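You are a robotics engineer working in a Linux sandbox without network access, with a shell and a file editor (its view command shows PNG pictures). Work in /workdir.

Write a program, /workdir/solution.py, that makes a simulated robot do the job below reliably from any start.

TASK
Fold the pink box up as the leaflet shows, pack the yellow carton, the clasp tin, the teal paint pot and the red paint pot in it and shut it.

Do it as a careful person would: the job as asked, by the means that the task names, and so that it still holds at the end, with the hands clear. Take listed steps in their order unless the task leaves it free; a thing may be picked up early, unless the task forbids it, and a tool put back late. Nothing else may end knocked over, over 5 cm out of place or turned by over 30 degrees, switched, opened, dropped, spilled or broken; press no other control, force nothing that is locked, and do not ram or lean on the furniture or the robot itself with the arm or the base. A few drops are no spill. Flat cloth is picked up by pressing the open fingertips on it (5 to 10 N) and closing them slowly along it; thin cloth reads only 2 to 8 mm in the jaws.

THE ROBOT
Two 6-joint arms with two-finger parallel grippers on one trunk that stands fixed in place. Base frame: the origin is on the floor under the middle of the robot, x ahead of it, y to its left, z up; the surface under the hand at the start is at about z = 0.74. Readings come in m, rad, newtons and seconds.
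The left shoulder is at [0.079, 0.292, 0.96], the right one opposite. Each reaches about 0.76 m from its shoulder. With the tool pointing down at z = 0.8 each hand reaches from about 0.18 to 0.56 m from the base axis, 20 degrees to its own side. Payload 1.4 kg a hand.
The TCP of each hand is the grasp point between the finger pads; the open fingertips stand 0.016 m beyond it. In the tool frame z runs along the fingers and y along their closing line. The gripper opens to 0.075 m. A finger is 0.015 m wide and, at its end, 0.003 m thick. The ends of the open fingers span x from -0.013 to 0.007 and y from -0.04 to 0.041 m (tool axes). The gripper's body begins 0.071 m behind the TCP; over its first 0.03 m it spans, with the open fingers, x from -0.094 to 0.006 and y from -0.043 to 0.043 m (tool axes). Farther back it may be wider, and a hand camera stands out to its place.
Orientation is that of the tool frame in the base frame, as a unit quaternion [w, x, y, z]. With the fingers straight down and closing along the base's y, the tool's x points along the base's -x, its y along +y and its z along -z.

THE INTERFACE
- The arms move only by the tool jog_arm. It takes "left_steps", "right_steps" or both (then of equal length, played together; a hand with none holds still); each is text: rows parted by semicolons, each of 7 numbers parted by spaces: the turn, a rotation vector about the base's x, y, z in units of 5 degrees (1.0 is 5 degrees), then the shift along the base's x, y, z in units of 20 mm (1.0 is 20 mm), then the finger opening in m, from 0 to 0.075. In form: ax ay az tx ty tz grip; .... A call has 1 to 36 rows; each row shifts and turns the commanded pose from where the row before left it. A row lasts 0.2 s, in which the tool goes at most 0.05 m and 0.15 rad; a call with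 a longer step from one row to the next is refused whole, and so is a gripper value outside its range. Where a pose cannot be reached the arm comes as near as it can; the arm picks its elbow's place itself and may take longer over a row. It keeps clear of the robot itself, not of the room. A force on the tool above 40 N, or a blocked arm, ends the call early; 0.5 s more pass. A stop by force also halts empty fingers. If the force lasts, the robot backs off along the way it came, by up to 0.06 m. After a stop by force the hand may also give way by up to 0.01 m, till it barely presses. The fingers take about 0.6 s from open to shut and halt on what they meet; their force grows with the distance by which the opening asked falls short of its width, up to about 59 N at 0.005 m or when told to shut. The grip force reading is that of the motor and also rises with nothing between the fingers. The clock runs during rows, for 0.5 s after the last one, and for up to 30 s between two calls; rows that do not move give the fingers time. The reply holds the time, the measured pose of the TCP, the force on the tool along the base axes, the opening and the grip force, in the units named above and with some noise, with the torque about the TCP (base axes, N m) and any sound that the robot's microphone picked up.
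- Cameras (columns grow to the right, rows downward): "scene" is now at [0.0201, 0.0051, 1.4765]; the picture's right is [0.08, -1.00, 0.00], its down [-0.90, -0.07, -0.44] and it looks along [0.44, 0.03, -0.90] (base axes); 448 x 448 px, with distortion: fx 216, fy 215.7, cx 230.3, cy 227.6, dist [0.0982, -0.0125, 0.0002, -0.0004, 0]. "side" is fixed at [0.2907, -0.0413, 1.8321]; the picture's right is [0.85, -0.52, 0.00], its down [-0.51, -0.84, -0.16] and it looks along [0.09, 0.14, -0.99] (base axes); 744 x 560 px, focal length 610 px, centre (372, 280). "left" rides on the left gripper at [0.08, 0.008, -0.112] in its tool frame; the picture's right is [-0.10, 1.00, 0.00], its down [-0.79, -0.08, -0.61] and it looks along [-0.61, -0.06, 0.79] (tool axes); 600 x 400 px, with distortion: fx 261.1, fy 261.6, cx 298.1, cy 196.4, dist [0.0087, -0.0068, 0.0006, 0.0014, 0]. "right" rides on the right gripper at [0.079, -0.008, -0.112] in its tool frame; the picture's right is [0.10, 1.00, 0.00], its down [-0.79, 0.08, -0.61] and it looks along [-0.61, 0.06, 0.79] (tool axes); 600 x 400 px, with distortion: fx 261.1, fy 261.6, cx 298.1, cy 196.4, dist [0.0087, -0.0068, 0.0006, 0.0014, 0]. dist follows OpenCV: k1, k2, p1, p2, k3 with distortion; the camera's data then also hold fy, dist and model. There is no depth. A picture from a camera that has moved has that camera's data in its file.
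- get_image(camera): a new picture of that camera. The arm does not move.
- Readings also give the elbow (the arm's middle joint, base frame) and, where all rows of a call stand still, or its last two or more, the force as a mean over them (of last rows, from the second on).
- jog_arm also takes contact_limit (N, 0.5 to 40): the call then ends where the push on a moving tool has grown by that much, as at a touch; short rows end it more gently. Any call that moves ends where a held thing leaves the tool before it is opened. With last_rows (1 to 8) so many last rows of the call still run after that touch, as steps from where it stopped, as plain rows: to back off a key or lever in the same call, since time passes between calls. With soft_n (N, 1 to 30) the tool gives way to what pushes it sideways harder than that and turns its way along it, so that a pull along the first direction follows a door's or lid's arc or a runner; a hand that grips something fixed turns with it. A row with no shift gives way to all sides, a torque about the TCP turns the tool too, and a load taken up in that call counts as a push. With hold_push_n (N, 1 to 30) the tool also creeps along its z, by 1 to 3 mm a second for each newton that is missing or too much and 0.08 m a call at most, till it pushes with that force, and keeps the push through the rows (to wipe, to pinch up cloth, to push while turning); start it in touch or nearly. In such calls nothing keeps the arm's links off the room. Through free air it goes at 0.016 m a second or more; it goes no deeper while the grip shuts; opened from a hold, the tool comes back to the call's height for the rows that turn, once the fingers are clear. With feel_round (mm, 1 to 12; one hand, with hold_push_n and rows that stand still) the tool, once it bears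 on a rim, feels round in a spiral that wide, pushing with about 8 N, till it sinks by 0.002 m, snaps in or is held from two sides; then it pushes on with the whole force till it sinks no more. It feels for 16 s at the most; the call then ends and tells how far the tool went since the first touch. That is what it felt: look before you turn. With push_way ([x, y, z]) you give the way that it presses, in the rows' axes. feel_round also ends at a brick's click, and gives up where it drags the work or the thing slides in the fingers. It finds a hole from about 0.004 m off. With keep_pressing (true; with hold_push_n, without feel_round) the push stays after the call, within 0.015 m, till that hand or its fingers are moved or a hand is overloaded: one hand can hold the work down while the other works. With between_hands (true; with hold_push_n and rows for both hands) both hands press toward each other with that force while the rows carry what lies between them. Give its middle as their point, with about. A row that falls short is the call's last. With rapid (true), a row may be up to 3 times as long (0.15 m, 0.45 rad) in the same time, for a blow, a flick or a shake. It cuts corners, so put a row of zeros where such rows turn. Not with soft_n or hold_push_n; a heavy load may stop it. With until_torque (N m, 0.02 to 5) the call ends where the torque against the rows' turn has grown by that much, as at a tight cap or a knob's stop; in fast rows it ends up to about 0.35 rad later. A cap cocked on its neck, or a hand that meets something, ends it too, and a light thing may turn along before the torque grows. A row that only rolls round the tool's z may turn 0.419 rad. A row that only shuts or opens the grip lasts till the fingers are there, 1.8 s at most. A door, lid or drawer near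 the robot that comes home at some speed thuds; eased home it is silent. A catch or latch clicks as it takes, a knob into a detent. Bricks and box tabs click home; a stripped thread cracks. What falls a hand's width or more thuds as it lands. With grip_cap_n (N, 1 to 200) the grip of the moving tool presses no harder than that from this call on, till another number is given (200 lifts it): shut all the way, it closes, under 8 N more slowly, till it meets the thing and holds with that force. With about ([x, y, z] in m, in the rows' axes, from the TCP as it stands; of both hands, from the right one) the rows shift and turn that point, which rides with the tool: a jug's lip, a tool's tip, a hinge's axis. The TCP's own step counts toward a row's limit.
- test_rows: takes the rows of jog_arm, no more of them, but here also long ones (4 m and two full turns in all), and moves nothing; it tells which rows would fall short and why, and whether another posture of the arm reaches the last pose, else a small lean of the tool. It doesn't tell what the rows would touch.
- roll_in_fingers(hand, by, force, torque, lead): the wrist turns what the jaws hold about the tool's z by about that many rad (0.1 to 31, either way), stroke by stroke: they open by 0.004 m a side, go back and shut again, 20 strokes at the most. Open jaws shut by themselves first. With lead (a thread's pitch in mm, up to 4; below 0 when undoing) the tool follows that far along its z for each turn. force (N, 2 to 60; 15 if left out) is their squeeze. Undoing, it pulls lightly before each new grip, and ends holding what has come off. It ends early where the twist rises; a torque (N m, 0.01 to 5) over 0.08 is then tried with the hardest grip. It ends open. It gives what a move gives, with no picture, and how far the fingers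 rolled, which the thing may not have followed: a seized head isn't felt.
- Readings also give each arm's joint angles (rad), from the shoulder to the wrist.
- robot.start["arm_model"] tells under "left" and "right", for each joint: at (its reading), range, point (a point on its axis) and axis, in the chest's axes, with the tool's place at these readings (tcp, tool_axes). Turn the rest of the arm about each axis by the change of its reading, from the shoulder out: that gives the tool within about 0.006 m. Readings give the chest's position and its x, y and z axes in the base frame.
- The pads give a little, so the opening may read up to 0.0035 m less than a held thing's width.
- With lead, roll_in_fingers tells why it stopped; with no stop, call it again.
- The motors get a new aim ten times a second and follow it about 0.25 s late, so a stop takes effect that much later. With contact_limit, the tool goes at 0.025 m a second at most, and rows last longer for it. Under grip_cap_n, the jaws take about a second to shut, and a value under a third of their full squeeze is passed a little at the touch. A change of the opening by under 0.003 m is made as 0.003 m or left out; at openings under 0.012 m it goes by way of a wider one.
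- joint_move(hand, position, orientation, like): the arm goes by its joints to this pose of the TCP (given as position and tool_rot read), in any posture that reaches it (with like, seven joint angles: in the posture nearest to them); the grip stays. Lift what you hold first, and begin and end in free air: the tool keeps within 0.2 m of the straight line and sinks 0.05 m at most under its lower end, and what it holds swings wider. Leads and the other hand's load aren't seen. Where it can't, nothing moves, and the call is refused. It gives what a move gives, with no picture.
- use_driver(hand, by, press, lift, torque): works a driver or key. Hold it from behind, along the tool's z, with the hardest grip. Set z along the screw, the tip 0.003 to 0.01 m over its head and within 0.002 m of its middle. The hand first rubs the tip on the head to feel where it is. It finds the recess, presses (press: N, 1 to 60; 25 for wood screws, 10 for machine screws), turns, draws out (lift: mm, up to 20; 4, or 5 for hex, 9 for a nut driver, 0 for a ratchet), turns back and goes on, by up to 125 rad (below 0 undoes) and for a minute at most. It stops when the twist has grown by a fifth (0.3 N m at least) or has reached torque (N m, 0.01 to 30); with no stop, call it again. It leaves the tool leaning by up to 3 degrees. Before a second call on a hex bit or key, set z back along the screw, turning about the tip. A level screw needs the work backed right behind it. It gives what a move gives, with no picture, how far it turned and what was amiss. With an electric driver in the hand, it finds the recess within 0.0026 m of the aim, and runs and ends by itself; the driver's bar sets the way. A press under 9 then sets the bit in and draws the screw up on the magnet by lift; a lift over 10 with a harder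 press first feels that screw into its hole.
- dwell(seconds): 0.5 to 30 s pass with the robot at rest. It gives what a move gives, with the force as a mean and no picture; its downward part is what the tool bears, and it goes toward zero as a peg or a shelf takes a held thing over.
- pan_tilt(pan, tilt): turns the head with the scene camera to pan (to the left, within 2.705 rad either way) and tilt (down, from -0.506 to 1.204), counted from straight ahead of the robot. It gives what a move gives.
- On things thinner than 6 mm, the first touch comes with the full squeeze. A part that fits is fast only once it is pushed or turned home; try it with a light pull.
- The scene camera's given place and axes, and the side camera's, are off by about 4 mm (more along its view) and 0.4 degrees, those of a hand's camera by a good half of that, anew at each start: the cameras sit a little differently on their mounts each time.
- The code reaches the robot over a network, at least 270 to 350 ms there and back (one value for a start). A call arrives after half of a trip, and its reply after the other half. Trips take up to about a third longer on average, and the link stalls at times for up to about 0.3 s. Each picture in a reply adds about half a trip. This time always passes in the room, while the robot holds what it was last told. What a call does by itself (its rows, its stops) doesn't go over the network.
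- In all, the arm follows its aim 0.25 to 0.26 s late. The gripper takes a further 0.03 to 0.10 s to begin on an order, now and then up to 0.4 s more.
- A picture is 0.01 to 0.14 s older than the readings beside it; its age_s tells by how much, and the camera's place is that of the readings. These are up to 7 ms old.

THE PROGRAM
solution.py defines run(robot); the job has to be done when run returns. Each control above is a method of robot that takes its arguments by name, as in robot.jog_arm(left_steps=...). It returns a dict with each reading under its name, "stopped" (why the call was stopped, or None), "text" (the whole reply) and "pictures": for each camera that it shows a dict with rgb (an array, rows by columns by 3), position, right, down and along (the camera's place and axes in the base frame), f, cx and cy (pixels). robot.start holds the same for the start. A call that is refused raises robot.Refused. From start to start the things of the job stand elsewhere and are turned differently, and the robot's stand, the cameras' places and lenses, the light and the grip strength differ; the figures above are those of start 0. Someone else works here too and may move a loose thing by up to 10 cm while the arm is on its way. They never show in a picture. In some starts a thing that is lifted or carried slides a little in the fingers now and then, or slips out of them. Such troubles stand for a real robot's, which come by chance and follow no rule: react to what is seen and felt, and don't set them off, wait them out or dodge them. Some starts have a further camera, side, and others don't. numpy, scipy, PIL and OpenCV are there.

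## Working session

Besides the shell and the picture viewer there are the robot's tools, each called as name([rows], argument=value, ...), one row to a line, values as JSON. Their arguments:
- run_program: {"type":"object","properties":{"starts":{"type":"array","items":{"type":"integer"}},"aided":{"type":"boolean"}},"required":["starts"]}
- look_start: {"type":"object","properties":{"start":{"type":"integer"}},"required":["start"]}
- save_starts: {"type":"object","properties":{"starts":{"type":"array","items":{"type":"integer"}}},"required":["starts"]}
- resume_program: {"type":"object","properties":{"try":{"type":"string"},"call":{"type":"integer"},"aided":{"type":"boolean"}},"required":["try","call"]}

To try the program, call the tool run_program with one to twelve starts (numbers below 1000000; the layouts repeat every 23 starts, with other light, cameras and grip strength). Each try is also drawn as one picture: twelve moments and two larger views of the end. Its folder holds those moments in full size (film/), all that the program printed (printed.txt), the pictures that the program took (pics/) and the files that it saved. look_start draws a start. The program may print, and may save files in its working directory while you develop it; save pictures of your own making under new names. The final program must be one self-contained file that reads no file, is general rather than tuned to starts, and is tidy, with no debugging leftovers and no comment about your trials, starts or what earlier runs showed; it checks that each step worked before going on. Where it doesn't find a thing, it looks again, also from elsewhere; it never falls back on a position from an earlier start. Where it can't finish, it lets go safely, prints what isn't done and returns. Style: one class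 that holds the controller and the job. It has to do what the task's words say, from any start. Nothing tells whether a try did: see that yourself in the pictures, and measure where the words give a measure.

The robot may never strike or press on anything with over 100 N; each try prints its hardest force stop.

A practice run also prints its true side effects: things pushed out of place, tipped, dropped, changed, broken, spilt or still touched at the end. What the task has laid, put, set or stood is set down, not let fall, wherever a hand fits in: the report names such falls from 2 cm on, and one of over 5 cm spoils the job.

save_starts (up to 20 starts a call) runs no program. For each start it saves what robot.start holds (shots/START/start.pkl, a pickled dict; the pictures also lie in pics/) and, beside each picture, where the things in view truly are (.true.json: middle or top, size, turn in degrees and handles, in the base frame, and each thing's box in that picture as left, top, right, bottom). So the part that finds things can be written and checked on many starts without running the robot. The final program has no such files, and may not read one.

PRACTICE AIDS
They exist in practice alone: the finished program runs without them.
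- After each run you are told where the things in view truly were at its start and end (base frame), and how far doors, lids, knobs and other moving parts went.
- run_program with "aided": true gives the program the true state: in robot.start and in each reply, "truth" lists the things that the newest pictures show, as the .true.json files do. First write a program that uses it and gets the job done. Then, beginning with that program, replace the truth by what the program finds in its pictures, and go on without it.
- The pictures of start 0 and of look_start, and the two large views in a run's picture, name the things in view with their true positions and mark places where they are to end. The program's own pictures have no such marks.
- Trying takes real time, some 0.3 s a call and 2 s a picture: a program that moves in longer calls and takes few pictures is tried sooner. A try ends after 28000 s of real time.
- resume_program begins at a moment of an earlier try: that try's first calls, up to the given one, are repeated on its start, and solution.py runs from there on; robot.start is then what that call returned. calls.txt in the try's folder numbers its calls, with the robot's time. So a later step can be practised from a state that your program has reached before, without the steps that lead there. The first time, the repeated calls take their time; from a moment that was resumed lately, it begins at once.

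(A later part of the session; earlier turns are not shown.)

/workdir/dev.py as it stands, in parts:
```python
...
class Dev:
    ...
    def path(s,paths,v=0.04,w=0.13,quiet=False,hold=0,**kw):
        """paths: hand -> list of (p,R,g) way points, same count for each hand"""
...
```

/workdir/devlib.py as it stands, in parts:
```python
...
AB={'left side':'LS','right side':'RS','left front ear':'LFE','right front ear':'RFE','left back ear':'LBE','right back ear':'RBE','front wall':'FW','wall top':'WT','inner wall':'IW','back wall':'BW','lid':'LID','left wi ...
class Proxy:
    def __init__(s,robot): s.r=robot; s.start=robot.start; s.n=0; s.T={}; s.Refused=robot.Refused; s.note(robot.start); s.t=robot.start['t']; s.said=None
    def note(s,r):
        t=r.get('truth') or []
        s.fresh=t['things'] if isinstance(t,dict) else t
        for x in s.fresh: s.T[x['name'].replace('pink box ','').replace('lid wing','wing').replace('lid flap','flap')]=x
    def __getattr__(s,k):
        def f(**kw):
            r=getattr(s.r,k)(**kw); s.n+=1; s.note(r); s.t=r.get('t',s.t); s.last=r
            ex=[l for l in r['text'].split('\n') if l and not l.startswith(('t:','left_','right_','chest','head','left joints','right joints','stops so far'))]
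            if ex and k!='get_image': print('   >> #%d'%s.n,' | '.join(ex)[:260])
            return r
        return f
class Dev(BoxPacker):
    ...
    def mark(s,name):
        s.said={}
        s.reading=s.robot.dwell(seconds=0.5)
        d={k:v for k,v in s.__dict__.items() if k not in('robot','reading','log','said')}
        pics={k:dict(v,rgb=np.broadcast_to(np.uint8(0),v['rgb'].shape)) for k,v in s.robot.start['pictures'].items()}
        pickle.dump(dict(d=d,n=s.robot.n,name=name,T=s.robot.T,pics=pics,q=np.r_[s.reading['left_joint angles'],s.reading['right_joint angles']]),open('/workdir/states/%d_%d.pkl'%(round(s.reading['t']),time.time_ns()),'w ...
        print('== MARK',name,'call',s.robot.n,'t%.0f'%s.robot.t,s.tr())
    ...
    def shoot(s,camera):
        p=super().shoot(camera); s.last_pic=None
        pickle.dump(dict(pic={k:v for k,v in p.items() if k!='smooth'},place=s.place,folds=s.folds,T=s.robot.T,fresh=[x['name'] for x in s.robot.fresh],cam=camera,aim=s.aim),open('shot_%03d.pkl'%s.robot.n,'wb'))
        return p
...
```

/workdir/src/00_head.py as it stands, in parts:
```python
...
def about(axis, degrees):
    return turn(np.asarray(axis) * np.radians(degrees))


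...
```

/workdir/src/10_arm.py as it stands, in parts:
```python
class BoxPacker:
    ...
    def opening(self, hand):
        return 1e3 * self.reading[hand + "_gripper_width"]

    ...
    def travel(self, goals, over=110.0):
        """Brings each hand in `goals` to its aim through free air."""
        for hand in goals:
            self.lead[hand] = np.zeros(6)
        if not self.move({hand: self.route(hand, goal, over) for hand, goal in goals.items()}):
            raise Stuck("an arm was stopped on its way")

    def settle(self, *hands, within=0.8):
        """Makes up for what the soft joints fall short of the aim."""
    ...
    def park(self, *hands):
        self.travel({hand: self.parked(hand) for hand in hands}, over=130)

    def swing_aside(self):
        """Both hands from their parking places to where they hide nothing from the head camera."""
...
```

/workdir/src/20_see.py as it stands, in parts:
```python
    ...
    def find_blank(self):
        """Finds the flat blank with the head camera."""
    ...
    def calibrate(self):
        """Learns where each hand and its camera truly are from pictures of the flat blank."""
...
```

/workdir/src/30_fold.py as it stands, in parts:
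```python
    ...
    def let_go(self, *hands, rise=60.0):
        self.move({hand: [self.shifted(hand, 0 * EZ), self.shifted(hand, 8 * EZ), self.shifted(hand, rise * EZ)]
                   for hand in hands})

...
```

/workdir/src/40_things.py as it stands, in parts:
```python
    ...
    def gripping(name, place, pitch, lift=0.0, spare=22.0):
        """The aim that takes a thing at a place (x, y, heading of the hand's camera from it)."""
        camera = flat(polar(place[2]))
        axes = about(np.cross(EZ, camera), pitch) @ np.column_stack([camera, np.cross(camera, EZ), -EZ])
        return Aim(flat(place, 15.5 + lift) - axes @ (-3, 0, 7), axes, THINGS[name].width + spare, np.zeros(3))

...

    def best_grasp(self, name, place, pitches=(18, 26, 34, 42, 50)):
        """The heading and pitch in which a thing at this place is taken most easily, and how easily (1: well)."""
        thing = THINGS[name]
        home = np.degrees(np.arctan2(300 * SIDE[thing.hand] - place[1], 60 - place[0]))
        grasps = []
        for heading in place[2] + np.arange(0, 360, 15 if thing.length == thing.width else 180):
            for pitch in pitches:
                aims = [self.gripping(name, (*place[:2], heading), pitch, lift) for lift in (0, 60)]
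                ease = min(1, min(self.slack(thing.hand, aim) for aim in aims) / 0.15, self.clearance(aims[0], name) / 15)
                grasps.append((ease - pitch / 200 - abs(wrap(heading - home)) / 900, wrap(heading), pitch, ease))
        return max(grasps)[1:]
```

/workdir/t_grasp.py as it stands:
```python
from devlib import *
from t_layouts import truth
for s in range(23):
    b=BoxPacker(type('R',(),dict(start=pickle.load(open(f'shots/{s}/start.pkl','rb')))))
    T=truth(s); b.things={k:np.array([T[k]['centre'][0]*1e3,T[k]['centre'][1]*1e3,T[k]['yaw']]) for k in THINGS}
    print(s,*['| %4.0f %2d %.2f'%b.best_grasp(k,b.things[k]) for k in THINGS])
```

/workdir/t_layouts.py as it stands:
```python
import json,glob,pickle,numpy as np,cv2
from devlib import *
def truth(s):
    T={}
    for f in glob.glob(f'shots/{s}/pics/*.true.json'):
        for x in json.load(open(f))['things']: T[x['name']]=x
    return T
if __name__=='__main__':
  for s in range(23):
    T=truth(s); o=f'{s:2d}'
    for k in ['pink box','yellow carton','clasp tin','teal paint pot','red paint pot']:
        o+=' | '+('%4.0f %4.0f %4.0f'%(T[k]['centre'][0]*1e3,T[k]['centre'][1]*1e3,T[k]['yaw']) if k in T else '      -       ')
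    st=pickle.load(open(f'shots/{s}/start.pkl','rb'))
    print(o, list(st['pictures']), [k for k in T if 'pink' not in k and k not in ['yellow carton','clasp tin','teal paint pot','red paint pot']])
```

```bash
cd /workdir && sed -i 's/pitches=(18, 26, 34, 42, 50)/pitches=(-8, 0, 9, 18, 26, 34, 42, 50)/; s|ease - pitch / 200 - abs|ease - abs(pitch - 18) / 200 - abs|' src/40_things.py && python t_grasp.py | awk '/ 0\.|-0\.| 0 1| 9 1|-8 1/'; grep -rn "trunk\|robot itself\|body" runs/0[0-4]*/printed.txt | head -8 | cut -c1-250
```

```text
4 |  -93 18 1.00 | -151 18 1.00 |  178  9 1.00 |  127 18 1.00
5 |  -98 18 1.00 | -162 26 1.00 | -176 18 0.98 | -160 18 1.00
6 |  146  9 1.00 | -176 18 1.00 |  153 18 1.00 |  136 18 1.00
7 | -136 18 0.96 | -155 18 1.00 |  165 18 1.00 |  174 18 1.00
10 | -175 18 1.00 | -157 18 1.00 |  157 -8 1.00 | -152 18 1.00
12 | -177  9 1.00 | -104 18 1.00 | -173 18 1.00 |  162 18 1.00
16 |  147  0 1.00 | -164 18 1.00 |  172 18 1.00 |  161 18 1.00
runs/016_start1/printed.txt:6:   >> ["left hand out of reach, approached as far as the arm can: row 8 (row 8: the arm would meet the robot's body; short by 0.029 m and 0.122 rad)"]
runs/027_start1/printed.txt:2:   >> #147 right hand out of reach, approached as far as the arm can: row 7 (row 7: the arm would meet the robot's body; short by 0.022 m and 0.0 rad)
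runs/028_start1/printed.txt:10:right 100 0 0 60 0 xmin 170 cam [  90. -100.  188.] skew [ 5.1 -3.4 -2. ] ot's body; short by 0.006 m and 0.0 rad; no clear posture reaches the last pose from here)
runs/028_start1/printed.txt:11:right 100 0 0 100 0 xmin 166 cam [  86.2 -100.   228. ] skew [ 5.1 -3.4 -2. ] ot's body; short by 0.007 m and 0.0 rad; no clear posture reaches the last pose from here)
runs/030_start1/printed.txt:2:   >> #203 stopped in row 15 (right hand): the arm was blocked (arm near the robot's body); the commanded pose is now the measured one
runs/032_start1/printed.txt:5:   >> #210 right hand out of reach, approached as far as the arm can: row 20 (row 20: the arm would meet the robot's body; short by 0.022 m and 0.0 rad)
runs/033_start1/printed.txt:2:right hand would fall short: row 12, 13, 14, 15, 16, 17, 18, 19, 20, 21, 22, 23, 24, 25, 26, 27, 28, 29, 30, 31, 32, 33, 34, 35, 36 (row 12: the arm would meet the robot's body; short by 0.007 m and 0.0 rad; no clear pos
runs/033_start1/printed.txt:3:right hand would fall short: row 12, 13, 14, 15, 16, 17, 18, 19, 20, 21, 22, 23, 24, 25, 26, 27, 28, 29, 30, 31, 32, 33, 34, 35, 36 (row 12: the arm would meet the robot's body; short by 0.009 m and 0.0 rad; no clear pos
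```

```bash
cd /workdir && cut -c1-150 runs/028_start1/printed.txt | head -40; cat fitbody.py | head -40
```

```text
resumed sides # 142 dq -0.0018
every row is in reach
right 100 0 0 20 0 xmin 170 cam [  90. -100.  148.] skew [ 5.1 -3.4 -2. ] pose from here; it does with the tool turned by [0.0, 0.262, 0.0] rad about 
right 100 0 12 20 0 xmin 192 cam [  87.6 -100.   128.6] skew [ 5.1 -3.4 -2. ] rom here; it does with the tool turned by [-0.175, 0.192, -0.035] rad ab
right 100 0 25 20 0 xmin 316 cam [ 189.7 -100.   102.2] skew [ 5.1 -3.4 -2. ] rom here; it does with the tool turned by [-0.157, 0.192, -0.087] rad ab
right 100 35 0 20 0 xmin 256 cam [ 176.2 -173.4  124.9] skew [ 5.1 -3.4 -2. ] ose from here; it does with the tool turned by [-0.262, 0.0, 0.0] rad ab
right 100 35 12 20 0 xmin 290 cam [ 185.1 -162.3  108.9] skew [ 5.1 -3.4 -2. ] rom here; it does with the tool turned by [-0.262, 0.035, -0.052] rad a
right 100 35 -10 20 0 xmin 162 cam [ 105.9 -180.3  134.6] skew [ 5.1 -3.4 -2. ] ose from here; it does with the tool turned by [0.0, 0.209, 0.14] rad 
right 100 20 0 20 0 xmin 170 cam [  90.  -143.8  140.3] skew [ 5.1 -3.4 -2. ] from here; it does with the tool turned by [-0.175, 0.175, 0.052] rad ab
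right 100 0 0 60 0 xmin 170 cam [  90. -100.  188.] skew [ 5.1 -3.4 -2. ] ot's body; short by 0.006 m and 0.0 rad; no clear posture reaches the last p
right 100 0 0 100 0 xmin 166 cam [  86.2 -100.   228. ] skew [ 5.1 -3.4 -2. ] ot's body; short by 0.007 m and 0.0 rad; no clear posture reaches the la
right 200 0 0 20 0 xmin 174 cam [  93.8 -200.   148. ] skew [ 5.1 -3.4 -2. ]  from here; it does with the tool turned by [-0.262, 0.0, -0.017] rad abo
right 0 0 0 20 0 xmin 174 cam [ 93.8   0.  148. ] skew [ 5.1 -3.4 -2. ] e from here; it does with the tool turned by [-0.175, 0.192, 0.0] rad about th
right 100 35 0 20 25 xmin 282 cam [ 179.  -132.7  124.9] skew [ 5.1 -3.4 -2. ] e from here; it does with the tool turned by [-0.227, 0.122, 0.0] rad a
right 100 35 0 20 -25 xmin 211 cam [ 169.8 -200.3  124.9] skew [ 5.1 -3.4 -2. ]  from here; it does with the tool turned by [-0.244, -0.105, 0.0] rad 
right 30 0 0 5 -90 xmin 211 cam [ 211.2 -110.   133. ] skew [ 5.1 -3.4 -2. ] e from here; it does with the tool turned by [-0.175, 0.192, 0.0] rad abo
right 30 15 0 5 -89 xmin 234 cam [ 200.6 -110.   128.6] skew [ 5.1 -3.4 -2. ] e from here; it does with the tool turned by [-0.244, 0.0, -0.07] rad ab
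right 30 35 0 5 -89 xmin 275 cam [ 201.6 -110.   109.9] skew [ 5.1 -3.4 -2. ] from here; it does with the tool turned by [-0.14, 0.192, -0.105] rad ab
   >> #144 right hand out of reach, approached as far as the arm can: row 3 (row 3: joint 4 at its end (1 is at the shoulder); short by 0.012 m and 0.
Traceback (most recent call last):
  File "solution.py", line 16, in run
    if h=='left': d.park('right')
                  ~~~~~~^^^^^^^^^
  File "box.py", line 303, in park
    self.travel({hand: self.parked(hand) for hand in hands}, over=250)
    ~~~~~~~~~~~^^^^^^^^^^^^^^^^^^^^^^^^^^^^^^^^^^^^^^^^^^^^^^^^^^^^^^^
  File "box.py", line 283, in travel
    raise Stuck("an arm was stopped on its way")
box.Stuck: an arm was stopped on its way
import pickle,re,numpy as np
from scipy.optimize import least_squares
np.set_printoptions(precision=1,suppress=True,linewidth=200)
D=pickle.load(open('runs/033_start1/probe.pkl','rb'))
S=[];from collections import Counter; C=Counter()
for grip,y,z,R,xs,text in D:
    m=re.search(r'\(row (\d+): ([^;]*); short by ([\d.]+)',text)
    if not m: C['ok']+=1; S.append((grip,y,z,R,None)); continue
    C[m[2][:30]]+=1
    if 'body' in m[2] and int(m[1])>3: S.append((grip,y,z,R,xs[int(m[1])-1]+2.5))
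print(C)
for g in (0,75):
    T=[s for s in S if s[0]==g and s[4]]
    def pred(p,T):
        P=p[2:].reshape(-1,3); out=[]
        R=np.array([s[3] for s in T]); z=np.array([s[2] for s in T])
        W=np.einsum('nij,kj->nki',R,P); h=W[...,2]+z[:,None]
        # rounded corner: limit falls off above the top
        lim=p[0]-W[...,0]-np.clip(h-p[1],0,None)*3
        return lim.max(1)
    x=np.array([s[4] for s in T])
    P0=np.array([[95,20,-128],[95,-30,-128],[85,20,-100],[85,-30,-100],[6,55,-80],[6,-55,-80],[-94,55,-80],[-94,-55,-80],[6,55,-120],[6,-55,-120],[-94,55,-120],[-94,-55,-120],[0,0,0]],float)
    p0=np.r_[160,115,P0.ravel()]
    r=least_squares(lambda p:np.r_[pred(p,T)-x,0.03*(p-p0)],p0,loss='soft_l1',f_scale=3)
    e=pred(r.x,T)-x; print(g,len(T),r.x[:2],np.percentile(e,[0,5,25,50,75,95,100])); print(r.x[2:].reshape(-1,3).round().tolist())
```

```bash
cd /workdir && python - <<'EOF'
p='devlib.py'; s=open(p).read()
s=s.replace('''        for x in s.fresh: s.T[''','''        for x in s.fresh:
            o=s.T.get(x['name'])
            if o and s.watch and x['name'] in list(THINGS)+['pink box'] and np.linalg.norm(np.subtract(o['centre'],x['centre']))>0.02: print('   !! #%d %s moved %s -> %s'%(s.n,x['name'],o['centre'],x['centre']))
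        for x in s.fresh: s.T[''')
s=s.replace("class Proxy:\n","class Proxy:\n    watch=False\n")
s+='''
def tplace(d,name):
    t=d.robot.T[name]; return np.array([t['centre'][0]*1e3,t['centre'][1]*1e3,t['yaw']])
'''
open(p,'w').write(s)
EOF
cat > solution.py <<'EOF'
import sys; sys.path.insert(0,'/workdir')
from devlib import *
def run(robot):
    d=Dev(robot); d.robot.watch=True; out=[]
    d.park('left','right'); d.swing_aside(); d.reading=d.robot.pan_tilt(pan=0.0,tilt=1.0)
    sc=d.find_blank(); p0=d.place.copy()
    d.park('left','right')
    n=len(d.calibrate()); d.mark('cal')
    out.append('blank %.2f %d %s sights %d err %s'%(*sc,p0-tplace(d,'pink box'),n,d.place-tplace(d,'pink box')))
    d.things={k:tplace(d,k) for k in THINGS}; rng=np.random.default_rng(0)
    for k,t in THINGS.items():
        h=t.hand; p=tplace(d,k); hd,pitch,ease=d.best_grasp(k,p)
        try:
            d.travel({h:d.gripping(k,(*p[:2]+rng.normal(0,6,2),hd),pitch,55)}); d.shoot(h)
            p=tplace(d,k); hd,pitch,ease=d.best_grasp(k,p)
            d.travel({h:d.gripping(k,(*p[:2],hd),pitch,40)},over=50); d.settle(h,within=1.5); d.shoot(h)
            a=d.gripping(k,(*p[:2],hd),pitch); ok=d.go(h,a,speed=80); d.go(h,a._replace(grip=0),grip_cap_n=15); w=d.opening(h)
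            d.go(h,a,grip_cap_n=200); d.let_go(h,rise=70); d.shoot(h)
            e=tplace(d,k)-p; out.append('%s p%d %s w%.1f mv %.0f %.0f'%(k[:5],pitch,ok,w,*(e[:2]@about(EZ,hd)[:2,:2])))
        except Stuck as e: out.append(k+' STUCK')
        if k in('clasp tin','red paint pot'): d.park(h)
    print('RESULT',' | '.join(out))
EOF
rm -rf runs/00[3-9]* runs/01[0-5]*
```

```text
(no output)
```

run_program(starts=[23,25,26,27,29,33,35,39,41,43,44,38], aided=true)

```text
start 23: the program ran to its end; ended at 132 s after 78 calls; force stops 0; side effects: none; picture: runs/047_start23/film.png
truly, at the start (base frame, m): pink box middle [0.428, 0.017, 0.741], turned -59.0 degrees; yellow carton middle [0.317, -0.244, 0.753], turned -25.0 degrees; pink box inside top [0.429, 0.018, 0.743], turned -59.0 degrees; clasp tin middle [0.495, -0.202, 0.751], turned -50.0 degrees; teal paint pot middle [0.39, 0.206, 0.756], turned -142.0 degrees; red paint pot middle [0.271, 0.267, 0.756], turned 106.0 degrees; pink box inner wall middle [0.303, -0.058, 0.741], turned to 0.0 degrees (shut 90.0, open 0.0); pink box wall top middle [0.325, -0.045, 0.741], turned to -0.0 degrees (shut 90.0, open 0.0); pink box left side middle [0.372, 0.111, 0.741], turned to 0.0 degrees (shut 90.0, open 0.0); pink box right front ear middle [0.401, -0.126, 0.741], turned to -0.0 degrees (shut 90.0, open 0.0); pink box front wall middle [0.347, -0.032, 0.741], turned to -0.0 degrees (shut 90.0, open 0.0); pink box left back ear middle [0.453, 0.158, 0.741], turned to 0.0 degrees (shut 90.0, open 0.0); pink box left front ear middle [0.289, 0.061, 0.741], turned to -0.0 degrees (shut 90.0, open 0.0); pink box right side middle [0.484, -0.077, 0.741], turned to 0.0 degrees (shut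 90.0, open 0.0); pink box left lid wing middle [0.537, 0.197, 0.741], turned to 0.0 degrees (shut 90.0, open 0.0); pink box back wall middle [0.509, 0.065, 0.741], turned to -0.0 degrees (shut 90.0, open 0.0)
truly, at the end (base frame, m): pink box middle [0.428, 0.017, 0.741], turned -59.0 degrees; yellow carton middle [0.316, -0.245, 0.753], turned -25.0 degrees; pink box inside top [0.429, 0.018, 0.743], turned -59.0 degrees; clasp tin middle [0.495, -0.201, 0.751], turned -50.0 degrees; teal paint pot middle [0.39, 0.206, 0.756], turned -142.0 degrees; red paint pot middle [0.271, 0.267, 0.756], turned 106.0 degrees; green clay dish middle [0.29, 0.426, 0.751], turned -90.0 degrees; stepped side panel middle [0.5, 0.432, 0.854], turned -90.0 degrees; pink box left side middle [0.372, 0.111, 0.741], turned to 0.0 degrees (shut 90.0, open 0.0); pink box right front ear middle [0.401, -0.126, 0.741], turned to -0.0 degrees (shut 90.0, open 0.0); pink box left front ear middle [0.289, 0.061, 0.741], turned to -0.0 degrees (shut 90.0, open 0.0); card holder middle [0.375, 0.47, 0.747], turned -90.0 degrees; pink box inner wall middle [0.303, -0.058, 0.741], turned to 0.0 degrees (shut 90.0, open 0.0); pink clay dish middle [0.29, 0.514, 0.751], turned -90.0 degrees; pink box left back ear middle [0.453, 0.158, 0.741], turned to 0.0 degrees (shut 90.0, open 0.0); pink box wall top middle [0.325, -0.045, 0.741], turned to -0.0 degrees (shut 90.0, open 0.0)
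truly, parts that move: pink box inner wall turns from 90 (shut) to 0 (open) degrees: 0 at the start, 0 to 0 on the way, 0 at the end; pink box wall top turns from 90 (shut) to 0 (open) degrees: -0 at the start, -0 to -0 on the way, -0 at the end; pink box left side turns from 90 (shut) to 0 (open) degrees: 0 at the start, 0 to 0 on the way, 0 at the end; pink box right front ear turns from 90 (shut) to 0 (open) degrees: -0 at the start, -0 to -0 on the way, -0 at the end; pink box front wall turns from 90 (shut) to 0 (open) degrees: -0 at the start, -0 to -0 on the way, -0 at the end; pink box left back ear turns from 90 (shut) to 0 (open) degrees: 0 at the start, 0 to 0 on the way, 0 at the end; pink box left front ear turns from 90 (shut) to 0 (open) degrees: -0 at the start, -0 to -0 on the way, -0 at the end; pink box right side turns from 90 (shut) to 0 (open) degrees: 0 at the start, 0 to 0 on the way, 0 at the end
== MARK cal call 40 t77  | 428 17 1 y-59 t0
RESULT blank 0.88 279 [ 2.3 -0.4 -0.1] sights 16 err [ 2.7 -0.2 -0.2] | yello p18 True w47.3 mv 0 1 | clasp p18 True w48.6 mv -0 -1 | teal  p18 True w33.1 mv 0 0 | red p p18 True w33.3 mv 0 0

start 25: the program ran to its end; ended at 137 s after 83 calls; force stops 0; side effects: none; picture: runs/047_start25/film.png
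truly, at the start (base frame, m): pink box middle [0.422, -0.108, 0.741], turned -71.0 degrees; yellow carton middle [0.358, -0.302, 0.753], turned 151.0 degrees; pink box inside top [0.423, -0.108, 0.743], turned -71.0 degrees; clasp tin middle [0.526, -0.367, 0.751], turned -172.0 degrees; teal paint pot middle [0.354, 0.064, 0.756], turned 128.0 degrees; red paint pot middle [0.516, 0.096, 0.756], turned -149.0 degrees; pink box right front ear middle [0.365, -0.242, 0.741], turned to -0.0 degrees (shut 90.0, open 0.0); pink clay dish middle [0.29, 0.414, 0.751], turned -90.0 degrees; price tag middle [0.375, 0.37, 0.765], turned -90.0 degrees; pink box wall top middle [0.308, -0.147, 0.741], turned to -0.0 degrees (shut 90.0, open 0.0); pink box inner wall middle [0.284, -0.155, 0.741], turned to 0.0 degrees (shut 90.0, open 0.0); pink box front wall middle [0.332, -0.138, 0.741], turned to -0.0 degrees (shut 90.0, open 0.0); green clay dish middle [0.29, 0.326, 0.751], turned -90.0 degrees; pink box right side middle [0.457, -0.211, 0.741], turned to 0.0 degrees (shut 90.0, open 0.0); card holder middle [0.375, 0.37, 0.747], turned -90.0 degrees; green cat key ring middle [0.28, 0.537, 0.773], turned -90.0 degrees
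truly, at the end (base frame, m): pink box middle [0.422, -0.108, 0.741], turned -71.0 degrees; yellow carton middle [0.358, -0.302, 0.753], turned 151.0 degrees; pink box inside top [0.423, -0.108, 0.743], turned -71.0 degrees; clasp tin middle [0.526, -0.364, 0.751], turned -172.0 degrees; teal paint pot middle [0.352, 0.061, 0.756], turned 129.0 degrees; red paint pot middle [0.515, 0.091, 0.756], turned -148.0 degrees; green clay dish middle [0.29, 0.326, 0.751], turned -90.0 degrees; price tag middle [0.375, 0.37, 0.765], turned -90.0 degrees; pink box right front ear middle [0.365, -0.242, 0.741], turned to -0.0 degrees (shut 90.0, open 0.0); pink clay dish middle [0.29, 0.414, 0.751], turned -90.0 degrees; pink box inner wall middle [0.284, -0.155, 0.741], turned to 0.0 degrees (shut 90.0, open 0.0); pink box wall top middle [0.308, -0.147, 0.741], turned to -0.0 degrees (shut 90.0, open 0.0); card holder middle [0.375, 0.37, 0.747], turned -90.0 degrees; stepped side panel middle [0.5, 0.332, 0.854], turned -90.0 degrees; pink box front wall middle [0.332, -0.138, 0.741], turned to -0.0 degrees (shut 90.0, open 0.0); stepped side panel middle [0.5, 0.408, 0.854], turned -90.0 degrees
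truly, parts that move: pink box right front ear turns from 90 (shut) to 0 (open) degrees: -0 at the start, -0 to -0 on the way, -0 at the end; pink box wall top turns from 90 (shut) to 0 (open) degrees: -0 at the start, -0 to -0 on the way, -0 at the end; pink box inner wall turns from 90 (shut) to 0 (open) degrees: 0 at the start, 0 to 0 on the way, 0 at the end; pink box front wall turns from 90 (shut) to 0 (open) degrees: -0 at the start, -0 to -0 on the way, -0 at the end; pink box right side turns from 90 (shut) to 0 (open) degrees: 0 at the start, 0 to 0 on the way, 0 at the end; pink box left side turns from 90 (shut) to 0 (open) degrees: 0 at the start, 0 to 0 on the way, 0 at the end; pink box left back ear turns from 90 (shut) to 0 (open) degrees: 0 at the start, 0 to 0 on the way, 0 at the end; pink box left front ear turns from 90 (shut) to 0 (open) degrees: -0 at the start, -0 to -0 on the way, -0 at the end
== MARK cal call 40 t75  | 422 -108 1 y-71 t0
RESULT blank 0.90 278 [ 5.6 -1.  -0.4] sights 16 err [ 6.4 -1.5 -0.3] | yello p18 True w47.4 mv 0 0 | clasp p18 True w48.8 mv 0 -3 | teal  p18 True w33.1 mv -0 4 | red p p18 True w33.1 mv -2 5

start 26: the program ran to its end; ended at 144 s after 82 calls; force stops 0; side effects: none; picture: runs/047_start26/film.png
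truly, at the start (base frame, m): pink box middle [0.363, 0.109, 0.741], turned -77.0 degrees; yellow carton middle [0.327, -0.183, 0.753], turned -67.0 degrees; pink box inside top [0.365, 0.11, 0.743], turned -77.0 degrees; clasp tin middle [0.424, -0.08, 0.751], turned -44.0 degrees; teal paint pot middle [0.538, 0.335, 0.756], turned -155.0 degrees; red paint pot middle [0.379, 0.368, 0.756], turned 161.0 degrees; pink box right front ear middle [0.293, -0.018, 0.741], turned to -0.0 degrees (shut 90.0, open 0.0); pink box wall top middle [0.246, 0.083, 0.741], turned to -0.0 degrees (shut 90.0, open 0.0); pink box front wall middle [0.271, 0.089, 0.741], turned to -0.0 degrees (shut 90.0, open 0.0); pink box inner wall middle [0.221, 0.077, 0.741], turned to -0.0 degrees (shut 90.0, open 0.0); pink box right side middle [0.387, 0.003, 0.741], turned to 0.0 degrees (shut 90.0, open 0.0); pink box left side middle [0.339, 0.216, 0.741], turned to 0.0 degrees (shut 90.0, open 0.0); pink box left front ear middle [0.245, 0.195, 0.741], turned to -0.0 degrees (shut 90.0, open 0.0); pink box left back ear middle [0.431, 0.236, 0.741], turned to 0.0 degrees (shut 90.0, open 0.0); pink box right back ear middle [0.479, 0.024, 0.741], turned to 0.0 degrees (shut 90.0, open 0.0); green clay dish middle [0.29, 0.476, 0.751], turned -90.0 degrees
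truly, at the end (base frame, m): pink box middle [0.363, 0.109, 0.741], turned -77.0 degrees; yellow carton middle [0.328, -0.182, 0.753], turned -67.0 degrees; pink box inside top [0.365, 0.11, 0.743], turned -77.0 degrees; clasp tin middle [0.424, -0.08, 0.751], turned -44.0 degrees; teal paint pot middle [0.6, 0.326, 0.756], turned -156.0 degrees; red paint pot middle [0.38, 0.366, 0.756], turned 161.0 degrees; pink box left front ear middle [0.245, 0.195, 0.741], turned to -0.0 degrees (shut 90.0, open 0.0); pink box left side middle [0.339, 0.216, 0.741], turned to 0.0 degrees (shut 90.0, open 0.0); pink box left back ear middle [0.431, 0.236, 0.741], turned to 0.0 degrees (shut 90.0, open 0.0); green clay dish middle [0.29, 0.476, 0.751], turned -90.0 degrees; pink box front wall middle [0.271, 0.089, 0.741], turned to -0.0 degrees (shut 90.0, open 0.0); pink box wall top middle [0.246, 0.083, 0.741], turned to -0.0 degrees (shut 90.0, open 0.0); pink box inner wall middle [0.221, 0.077, 0.741], turned to -0.0 degrees (shut 90.0, open 0.0); stepped side panel middle [0.5, 0.482, 0.854], turned -90.0 degrees; price tag middle [0.375, 0.52, 0.765], turned -90.0 degrees; folded t-shirt middle [0.4, -0.513, 0.771], turned -89.0 degrees
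truly, parts that move: pink box right front ear turns from 90 (shut) to 0 (open) degrees: -0 at the start, -0 to -0 on the way, -0 at the end; pink box wall top turns from 90 (shut) to 0 (open) degrees: -0 at the start, -0 to -0 on the way, -0 at the end; pink box front wall turns from 90 (shut) to 0 (open) degrees: -0 at the start, -0 to -0 on the way, -0 at the end; pink box inner wall turns from 90 (shut) to 0 (open) degrees: -0 at the start, -0 to -0 on the way, -0 at the end; pink box right side turns from 90 (shut) to 0 (open) degrees: 0 at the start, 0 to 0 on the way, 0 at the end; pink box left side turns from 90 (shut) to 0 (open) degrees: 0 at the start, 0 to 0 on the way, 0 at the end; pink box left front ear turns from 90 (shut) to 0 (open) degrees: -0 at the start, -0 to -0 on the way, -0 at the end; pink box left back ear turns from 90 (shut) to 0 (open) degrees: 0 at the start, 0 to 0 on the way, 0 at the end
== MARK cal call 40 t79  | 363 109 1 y-77 t0
   !! #63 teal paint pot moved [0.546, 0.334, 0.756] -> [0.6, 0.328, 0.756]
RESULT blank 0.87 269 [ 0.  -0.4 -0.3] sights 16 err [-0.2  0.8 -0.2] | yello p18 True w47.3 mv -1 1 | clasp p18 True w48.7 mv 0 0 | teal  p18 True w33.1 mv 0 2 | red p p18 True w33.1 mv -1 2

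start 27: the program ran to its end; ended at 137 s after 81 calls; force stops 0; side effects: none; picture: runs/047_start27/film.png
truly, at the start (base frame, m): pink box middle [0.548, 0.127, 0.741], turned 77.0 degrees; yellow carton middle [0.392, -0.309, 0.753], turned 87.0 degrees; pink box inside top [0.546, 0.127, 0.743], turned 77.0 degrees; clasp tin middle [0.321, -0.142, 0.751], turned -121.0 degrees; teal paint pot middle [0.286, 0.299, 0.756], turned 28.0 degrees; red paint pot middle [0.439, -0.088, 0.756], turned 172.0 degrees; pink box lid middle [0.369, 0.167, 0.741], turned to 0.0 degrees (shut 90.0, open 0.0); pink box right lid wing middle [0.388, 0.264, 0.741], turned to 0.0 degrees (shut 90.0, open 0.0); pink box back wall middle [0.456, 0.148, 0.741], turned to -0.0 degrees (shut 90.0, open 0.0); pink box lid flap middle [0.287, 0.186, 0.741], turned to 0.0 degrees (shut 90.0, open 0.0); pink box right back ear middle [0.48, 0.254, 0.741], turned to 0.0 degrees (shut 90.0, open 0.0); pink box left lid wing middle [0.345, 0.071, 0.741], turned to 0.0 degrees (shut 90.0, open 0.0); pink box left back ear middle [0.433, 0.041, 0.741], turned to 0.0 degrees (shut 90.0, open 0.0); pink box right side middle [0.572, 0.233, 0.741], turned to 0.0 degrees (shut 90.0, open 0.0); stepped side panel middle [0.5, 0.432, 0.854], turned -90.0 degrees; pink box left side middle [0.524, 0.02, 0.741], turned to 0.0 degrees (shut 90.0, open 0.0)
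truly, at the end (base frame, m): pink box middle [0.548, 0.127, 0.741], turned 77.0 degrees; yellow carton middle [0.394, -0.309, 0.753], turned 87.0 degrees; pink box inside top [0.546, 0.127, 0.743], turned 77.0 degrees; clasp tin middle [0.321, -0.143, 0.751], turned -122.0 degrees; teal paint pot middle [0.287, 0.3, 0.756], turned 28.0 degrees; red paint pot middle [0.439, -0.088, 0.756], turned 172.0 degrees; pink box lid flap middle [0.287, 0.186, 0.741], turned to 0.0 degrees (shut 90.0, open 0.0); green clay dish middle [0.29, 0.426, 0.751], turned -90.0 degrees; pink box right lid wing middle [0.388, 0.264, 0.741], turned to 0.0 degrees (shut 90.0, open 0.0); pink box lid middle [0.369, 0.167, 0.741], turned to 0.0 degrees (shut 90.0, open 0.0); price tag middle [0.375, 0.47, 0.765], turned -90.0 degrees; stepped side panel middle [0.5, 0.432, 0.854], turned -90.0 degrees; card holder middle [0.375, 0.47, 0.747], turned -90.0 degrees; pink clay dish middle [0.29, 0.514, 0.751], turned -90.0 degrees; pink box left lid wing middle [0.345, 0.071, 0.741], turned to 0.0 degrees (shut 90.0, open 0.0); pink box right back ear middle [0.48, 0.254, 0.741], turned to 0.0 degrees (shut 90.0, open 0.0)
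truly, parts that move: pink box lid turns from 90 (shut) to 0 (open) degrees: 0 at the start, 0 to 0 on the way, 0 at the end; pink box right lid wing turns from 90 (shut) to 0 (open) degrees: 0 at the start, 0 to 0 on the way, 0 at the end; pink box back wall turns from 90 (shut) to 0 (open) degrees: -0 at the start, -0 to -0 on the way, -0 at the end; pink box lid flap turns from 90 (shut) to 0 (open) degrees: 0 at the start, 0 to 0 on the way, 0 at the end; pink box right back ear turns from 90 (shut) to 0 (open) degrees: 0 at the start, 0 to 0 on the way, 0 at the end; pink box left lid wing turns from 90 (shut) to 0 (open) degrees: 0 at the start, 0 to 0 on the way, 0 at the end; pink box left back ear turns from 90 (shut) to 0 (open) degrees: 0 at the start, 0 to 0 on the way, 0 at the end; pink box right side turns from 90 (shut) to 0 (open) degrees: 0 at the start, 0 to 0 on the way, 0 at the end
== MARK cal call 40 t76  | 548 127 1 y77 t0
RESULT blank 0.83 272 [-1.   0.   0.5] sights 16 err [-1.3  1.   0.2] | yello p18 True w47.3 mv -0 2 | clasp p18 True w48.5 mv 0 1 | teal  p9 True w33.0 mv -1 -1 | red p p18 True w33.0 mv 0 0

start 29: the program ran to its end; ended at 144 s after 84 calls; force stops 0; side effects: none; picture: runs/047_start29/film.png
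truly, at the start (base frame, m): pink box middle [0.42, -0.022, 0.741], turned -106.0 degrees; yellow carton middle [0.284, -0.298, 0.753], turned -34.0 degrees; pink box inside top [0.422, -0.023, 0.743], turned -106.0 degrees; clasp tin middle [0.523, -0.281, 0.751], turned -56.0 degrees; teal paint pot middle [0.553, 0.125, 0.756], turned 108.0 degrees; red paint pot middle [0.29, 0.164, 0.756], turned -164.0 degrees; pink box left front ear middle [0.358, 0.11, 0.741], turned to -0.0 degrees (shut 90.0, open 0.0); pink box wall top middle [0.305, 0.011, 0.741], turned to -0.0 degrees (shut 90.0, open 0.0); pink box inner wall middle [0.281, 0.018, 0.741], turned to 0.0 degrees (shut 90.0, open 0.0); pink box front wall middle [0.33, 0.004, 0.741], turned to -0.0 degrees (shut 90.0, open 0.0); pink box right side middle [0.39, -0.127, 0.741], turned to 0.0 degrees (shut 90.0, open 0.0); pink box left side middle [0.451, 0.083, 0.741], turned to 0.0 degrees (shut 90.0, open 0.0); pink box right back ear middle [0.48, -0.153, 0.741], turned to 0.0 degrees (shut 90.0, open 0.0); pink box right front ear middle [0.297, -0.1, 0.741], turned to -0.0 degrees (shut 90.0, open 0.0); green clay dish middle [0.29, 0.326, 0.751], turned -90.0 degrees; pink box right lid wing middle [0.572, -0.169, 0.741], turned to 0.0 degrees (shut 90.0, open 0.0)
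truly, at the end (base frame, m): pink box middle [0.42, -0.022, 0.741], turned -106.0 degrees; yellow carton middle [0.288, -0.292, 0.753], turned -34.0 degrees; pink box inside top [0.422, -0.023, 0.743], turned -106.0 degrees; clasp tin middle [0.524, -0.28, 0.751], turned -56.0 degrees; teal paint pot middle [0.554, 0.127, 0.756], turned 108.0 degrees; red paint pot middle [0.294, 0.169, 0.756], turned -162.0 degrees; green clay dish middle [0.29, 0.326, 0.751], turned -90.0 degrees; price tag middle [0.375, 0.37, 0.765], turned -90.0 degrees; pink clay dish middle [0.29, 0.414, 0.751], turned -90.0 degrees; card holder middle [0.375, 0.37, 0.747], turned -90.0 degrees; stepped side panel middle [0.5, 0.332, 0.854], turned -90.0 degrees; stepped side panel middle [0.5, 0.408, 0.854], turned -90.0 degrees; pink box right front ear middle [0.297, -0.1, 0.741], turned to -0.0 degrees (shut 90.0, open 0.0); pink box left front ear middle [0.358, 0.11, 0.741], turned to -0.0 degrees (shut 90.0, open 0.0); pink box right side middle [0.39, -0.127, 0.741], turned to 0.0 degrees (shut 90.0, open 0.0); green cat key ring middle [0.28, 0.537, 0.773], turned -90.0 degrees
truly, parts that move: pink box left front ear turns from 90 (shut) to 0 (open) degrees: -0 at the start, -0 to -0 on the way, -0 at the end; pink box wall top turns from 90 (shut) to 0 (open) degrees: -0 at the start, -0 to -0 on the way, -0 at the end; pink box inner wall turns from 90 (shut) to 0 (open) degrees: 0 at the start, 0 to 0 on the way, 0 at the end; pink box front wall turns from 90 (shut) to 0 (open) degrees: -0 at the start, -0 to -0 on the way, -0 at the end; pink box right side turns from 90 (shut) to 0 (open) degrees: 0 at the start, 0 to 0 on the way, 0 at the end; pink box left side turns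 from 90 (shut) to 0 (open) degrees: 0 at the start, 0 to 0 on the way, 0 at the end; pink box right back ear turns from 90 (shut) to 0 (open) degrees: 0 at the start, 0 to 0 on the way, 0 at the end; pink box right front ear turns from 90 (shut) to 0 (open) degrees: -0 at the start, -0 to -0 on the way, -0 at the end
== MARK cal call 40 t78  | 420 -22 1 y-106 t0
RESULT blank 0.78 120 [-7.2 -0.5 -0.4] sights 13 err [-6.8 -0.6 -0. ] | yello p9 True w47.5 mv 0 -7 | clasp p18 True w48.4 mv -1 -1 | teal  p18 True w33.0 mv 0 -2 | red p p18 True w32.9 mv 1 -6

start 33: the program ran to its end; ended at 128 s after 73 calls; force stops 0; side effects: none; picture: runs/047_start33/film.png
truly, at the start (base frame, m): pink box middle [0.364, 0.107, 0.741], turned -62.0 degrees; yellow carton middle [0.516, -0.107, 0.753], turned 5.0 degrees; pink box inside top [0.366, 0.108, 0.743], turned -62.0 degrees; clasp tin middle [0.355, -0.149, 0.751], turned 8.0 degrees; teal paint pot middle [0.207, 0.249, 0.756], turned 67.0 degrees; red paint pot middle [0.314, 0.336, 0.756], turned -92.0 degrees; pink box left side middle [0.314, 0.204, 0.741], turned to 0.0 degrees (shut 90.0, open 0.0); pink box left back ear middle [0.397, 0.247, 0.741], turned to 0.0 degrees (shut 90.0, open 0.0); pink box left front ear middle [0.228, 0.159, 0.741], turned to -0.0 degrees (shut 90.0, open 0.0); pink box back wall middle [0.448, 0.151, 0.741], turned to -0.0 degrees (shut 90.0, open 0.0); pink box right front ear middle [0.33, -0.034, 0.741], turned to -0.0 degrees (shut 90.0, open 0.0); pink box left lid wing middle [0.483, 0.282, 0.741], turned to 0.0 degrees (shut 90.0, open 0.0); pink box inner wall middle [0.236, 0.04, 0.741], turned to 0.0 degrees (shut 90.0, open 0.0);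 pink box wall top middle [0.258, 0.052, 0.741], turned to -0.0 degrees (shut 90.0, open 0.0); pink box front wall middle [0.281, 0.064, 0.741], turned to -0.0 degrees (shut 90.0, open 0.0); pink box lid middle [0.527, 0.193, 0.741], turned to -0.0 degrees (shut 90.0, open 0.0)
truly, at the end (base frame, m): pink box middle [0.364, 0.107, 0.741], turned -62.0 degrees; yellow carton middle [0.517, -0.112, 0.753], turned 5.0 degrees; pink box inside top [0.366, 0.108, 0.743], turned -62.0 degrees; clasp tin middle [0.357, -0.151, 0.751], turned 8.0 degrees; teal paint pot middle [0.207, 0.249, 0.756], turned 67.0 degrees; red paint pot middle [0.319, 0.329, 0.756], turned -91.0 degrees; pink box left side middle [0.314, 0.204, 0.741], turned to 0.0 degrees (shut 90.0, open 0.0); pink box left front ear middle [0.228, 0.159, 0.741], turned to -0.0 degrees (shut 90.0, open 0.0); pink box left back ear middle [0.397, 0.247, 0.741], turned to 0.0 degrees (shut 90.0, open 0.0); green clay dish middle [0.24, 0.476, 0.751], turned -90.0 degrees; stepped side panel middle [0.45, 0.482, 0.854], turned -90.0 degrees; pink box front wall middle [0.281, 0.064, 0.741], turned to -0.0 degrees (shut 90.0, open 0.0); folded t-shirt middle [0.35, -0.513, 0.771], turned -89.0 degrees; pink box wall top middle [0.258, 0.052, 0.741], turned to -0.0 degrees (shut 90.0, open 0.0); pink box inner wall middle [0.236, 0.04, 0.741], turned to 0.0 degrees (shut 90.0, open 0.0); pink box back wall middle [0.448, 0.151, 0.741], turned to -0.0 degrees (shut 90.0, open 0.0)
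truly, parts that move: pink box left side turns from 90 (shut) to 0 (open) degrees: 0 at the start, 0 to 0 on the way, 0 at the end; pink box left back ear turns from 90 (shut) to 0 (open) degrees: 0 at the start, 0 to 0 on the way, 0 at the end; pink box left front ear turns from 90 (shut) to 0 (open) degrees: -0 at the start, -0 to -0 on the way, -0 at the end; pink box back wall turns from 90 (shut) to 0 (open) degrees: -0 at the start, -0 to -0 on the way, -0 at the end; pink box right front ear turns from 90 (shut) to 0 (open) degrees: -0 at the start, -0 to -0 on the way, -0 at the end; pink box left lid wing turns from 90 (shut) to 0 (open) degrees: 0 at the start, 0 to 0 on the way, 0 at the end; pink box inner wall turns from 90 (shut) to 0 (open) degrees: 0 at the start, 0 to 0 on the way, 0 at the end; pink box wall top turns from 90 (shut) to 0 (open) degrees: -0 at the start, -0 to -0 on the way, -0 at the end
== MARK cal call 40 t80  | 364 107 1 y-62 t0
   >> #63 left hand out of reach, approached as far as the arm can: row 6 (row 6: the arm would meet the robot's body; short by 0.022 m and 0.07 rad)
RESULT blank 0.88 274 [-3.7  4.8 -0.3] sights 15 err [-4.1  4.   0. ] | yello p18 True w47.2 mv -1 5 | clasp p18 True w48.8 mv -1 3 | teal paint pot STUCK | red p p18 True w33.2 mv -1 9

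start 35: the program ran to its end; ended at 138 s after 83 calls; force stops 0; side effects: none; picture: runs/047_start35/film.png
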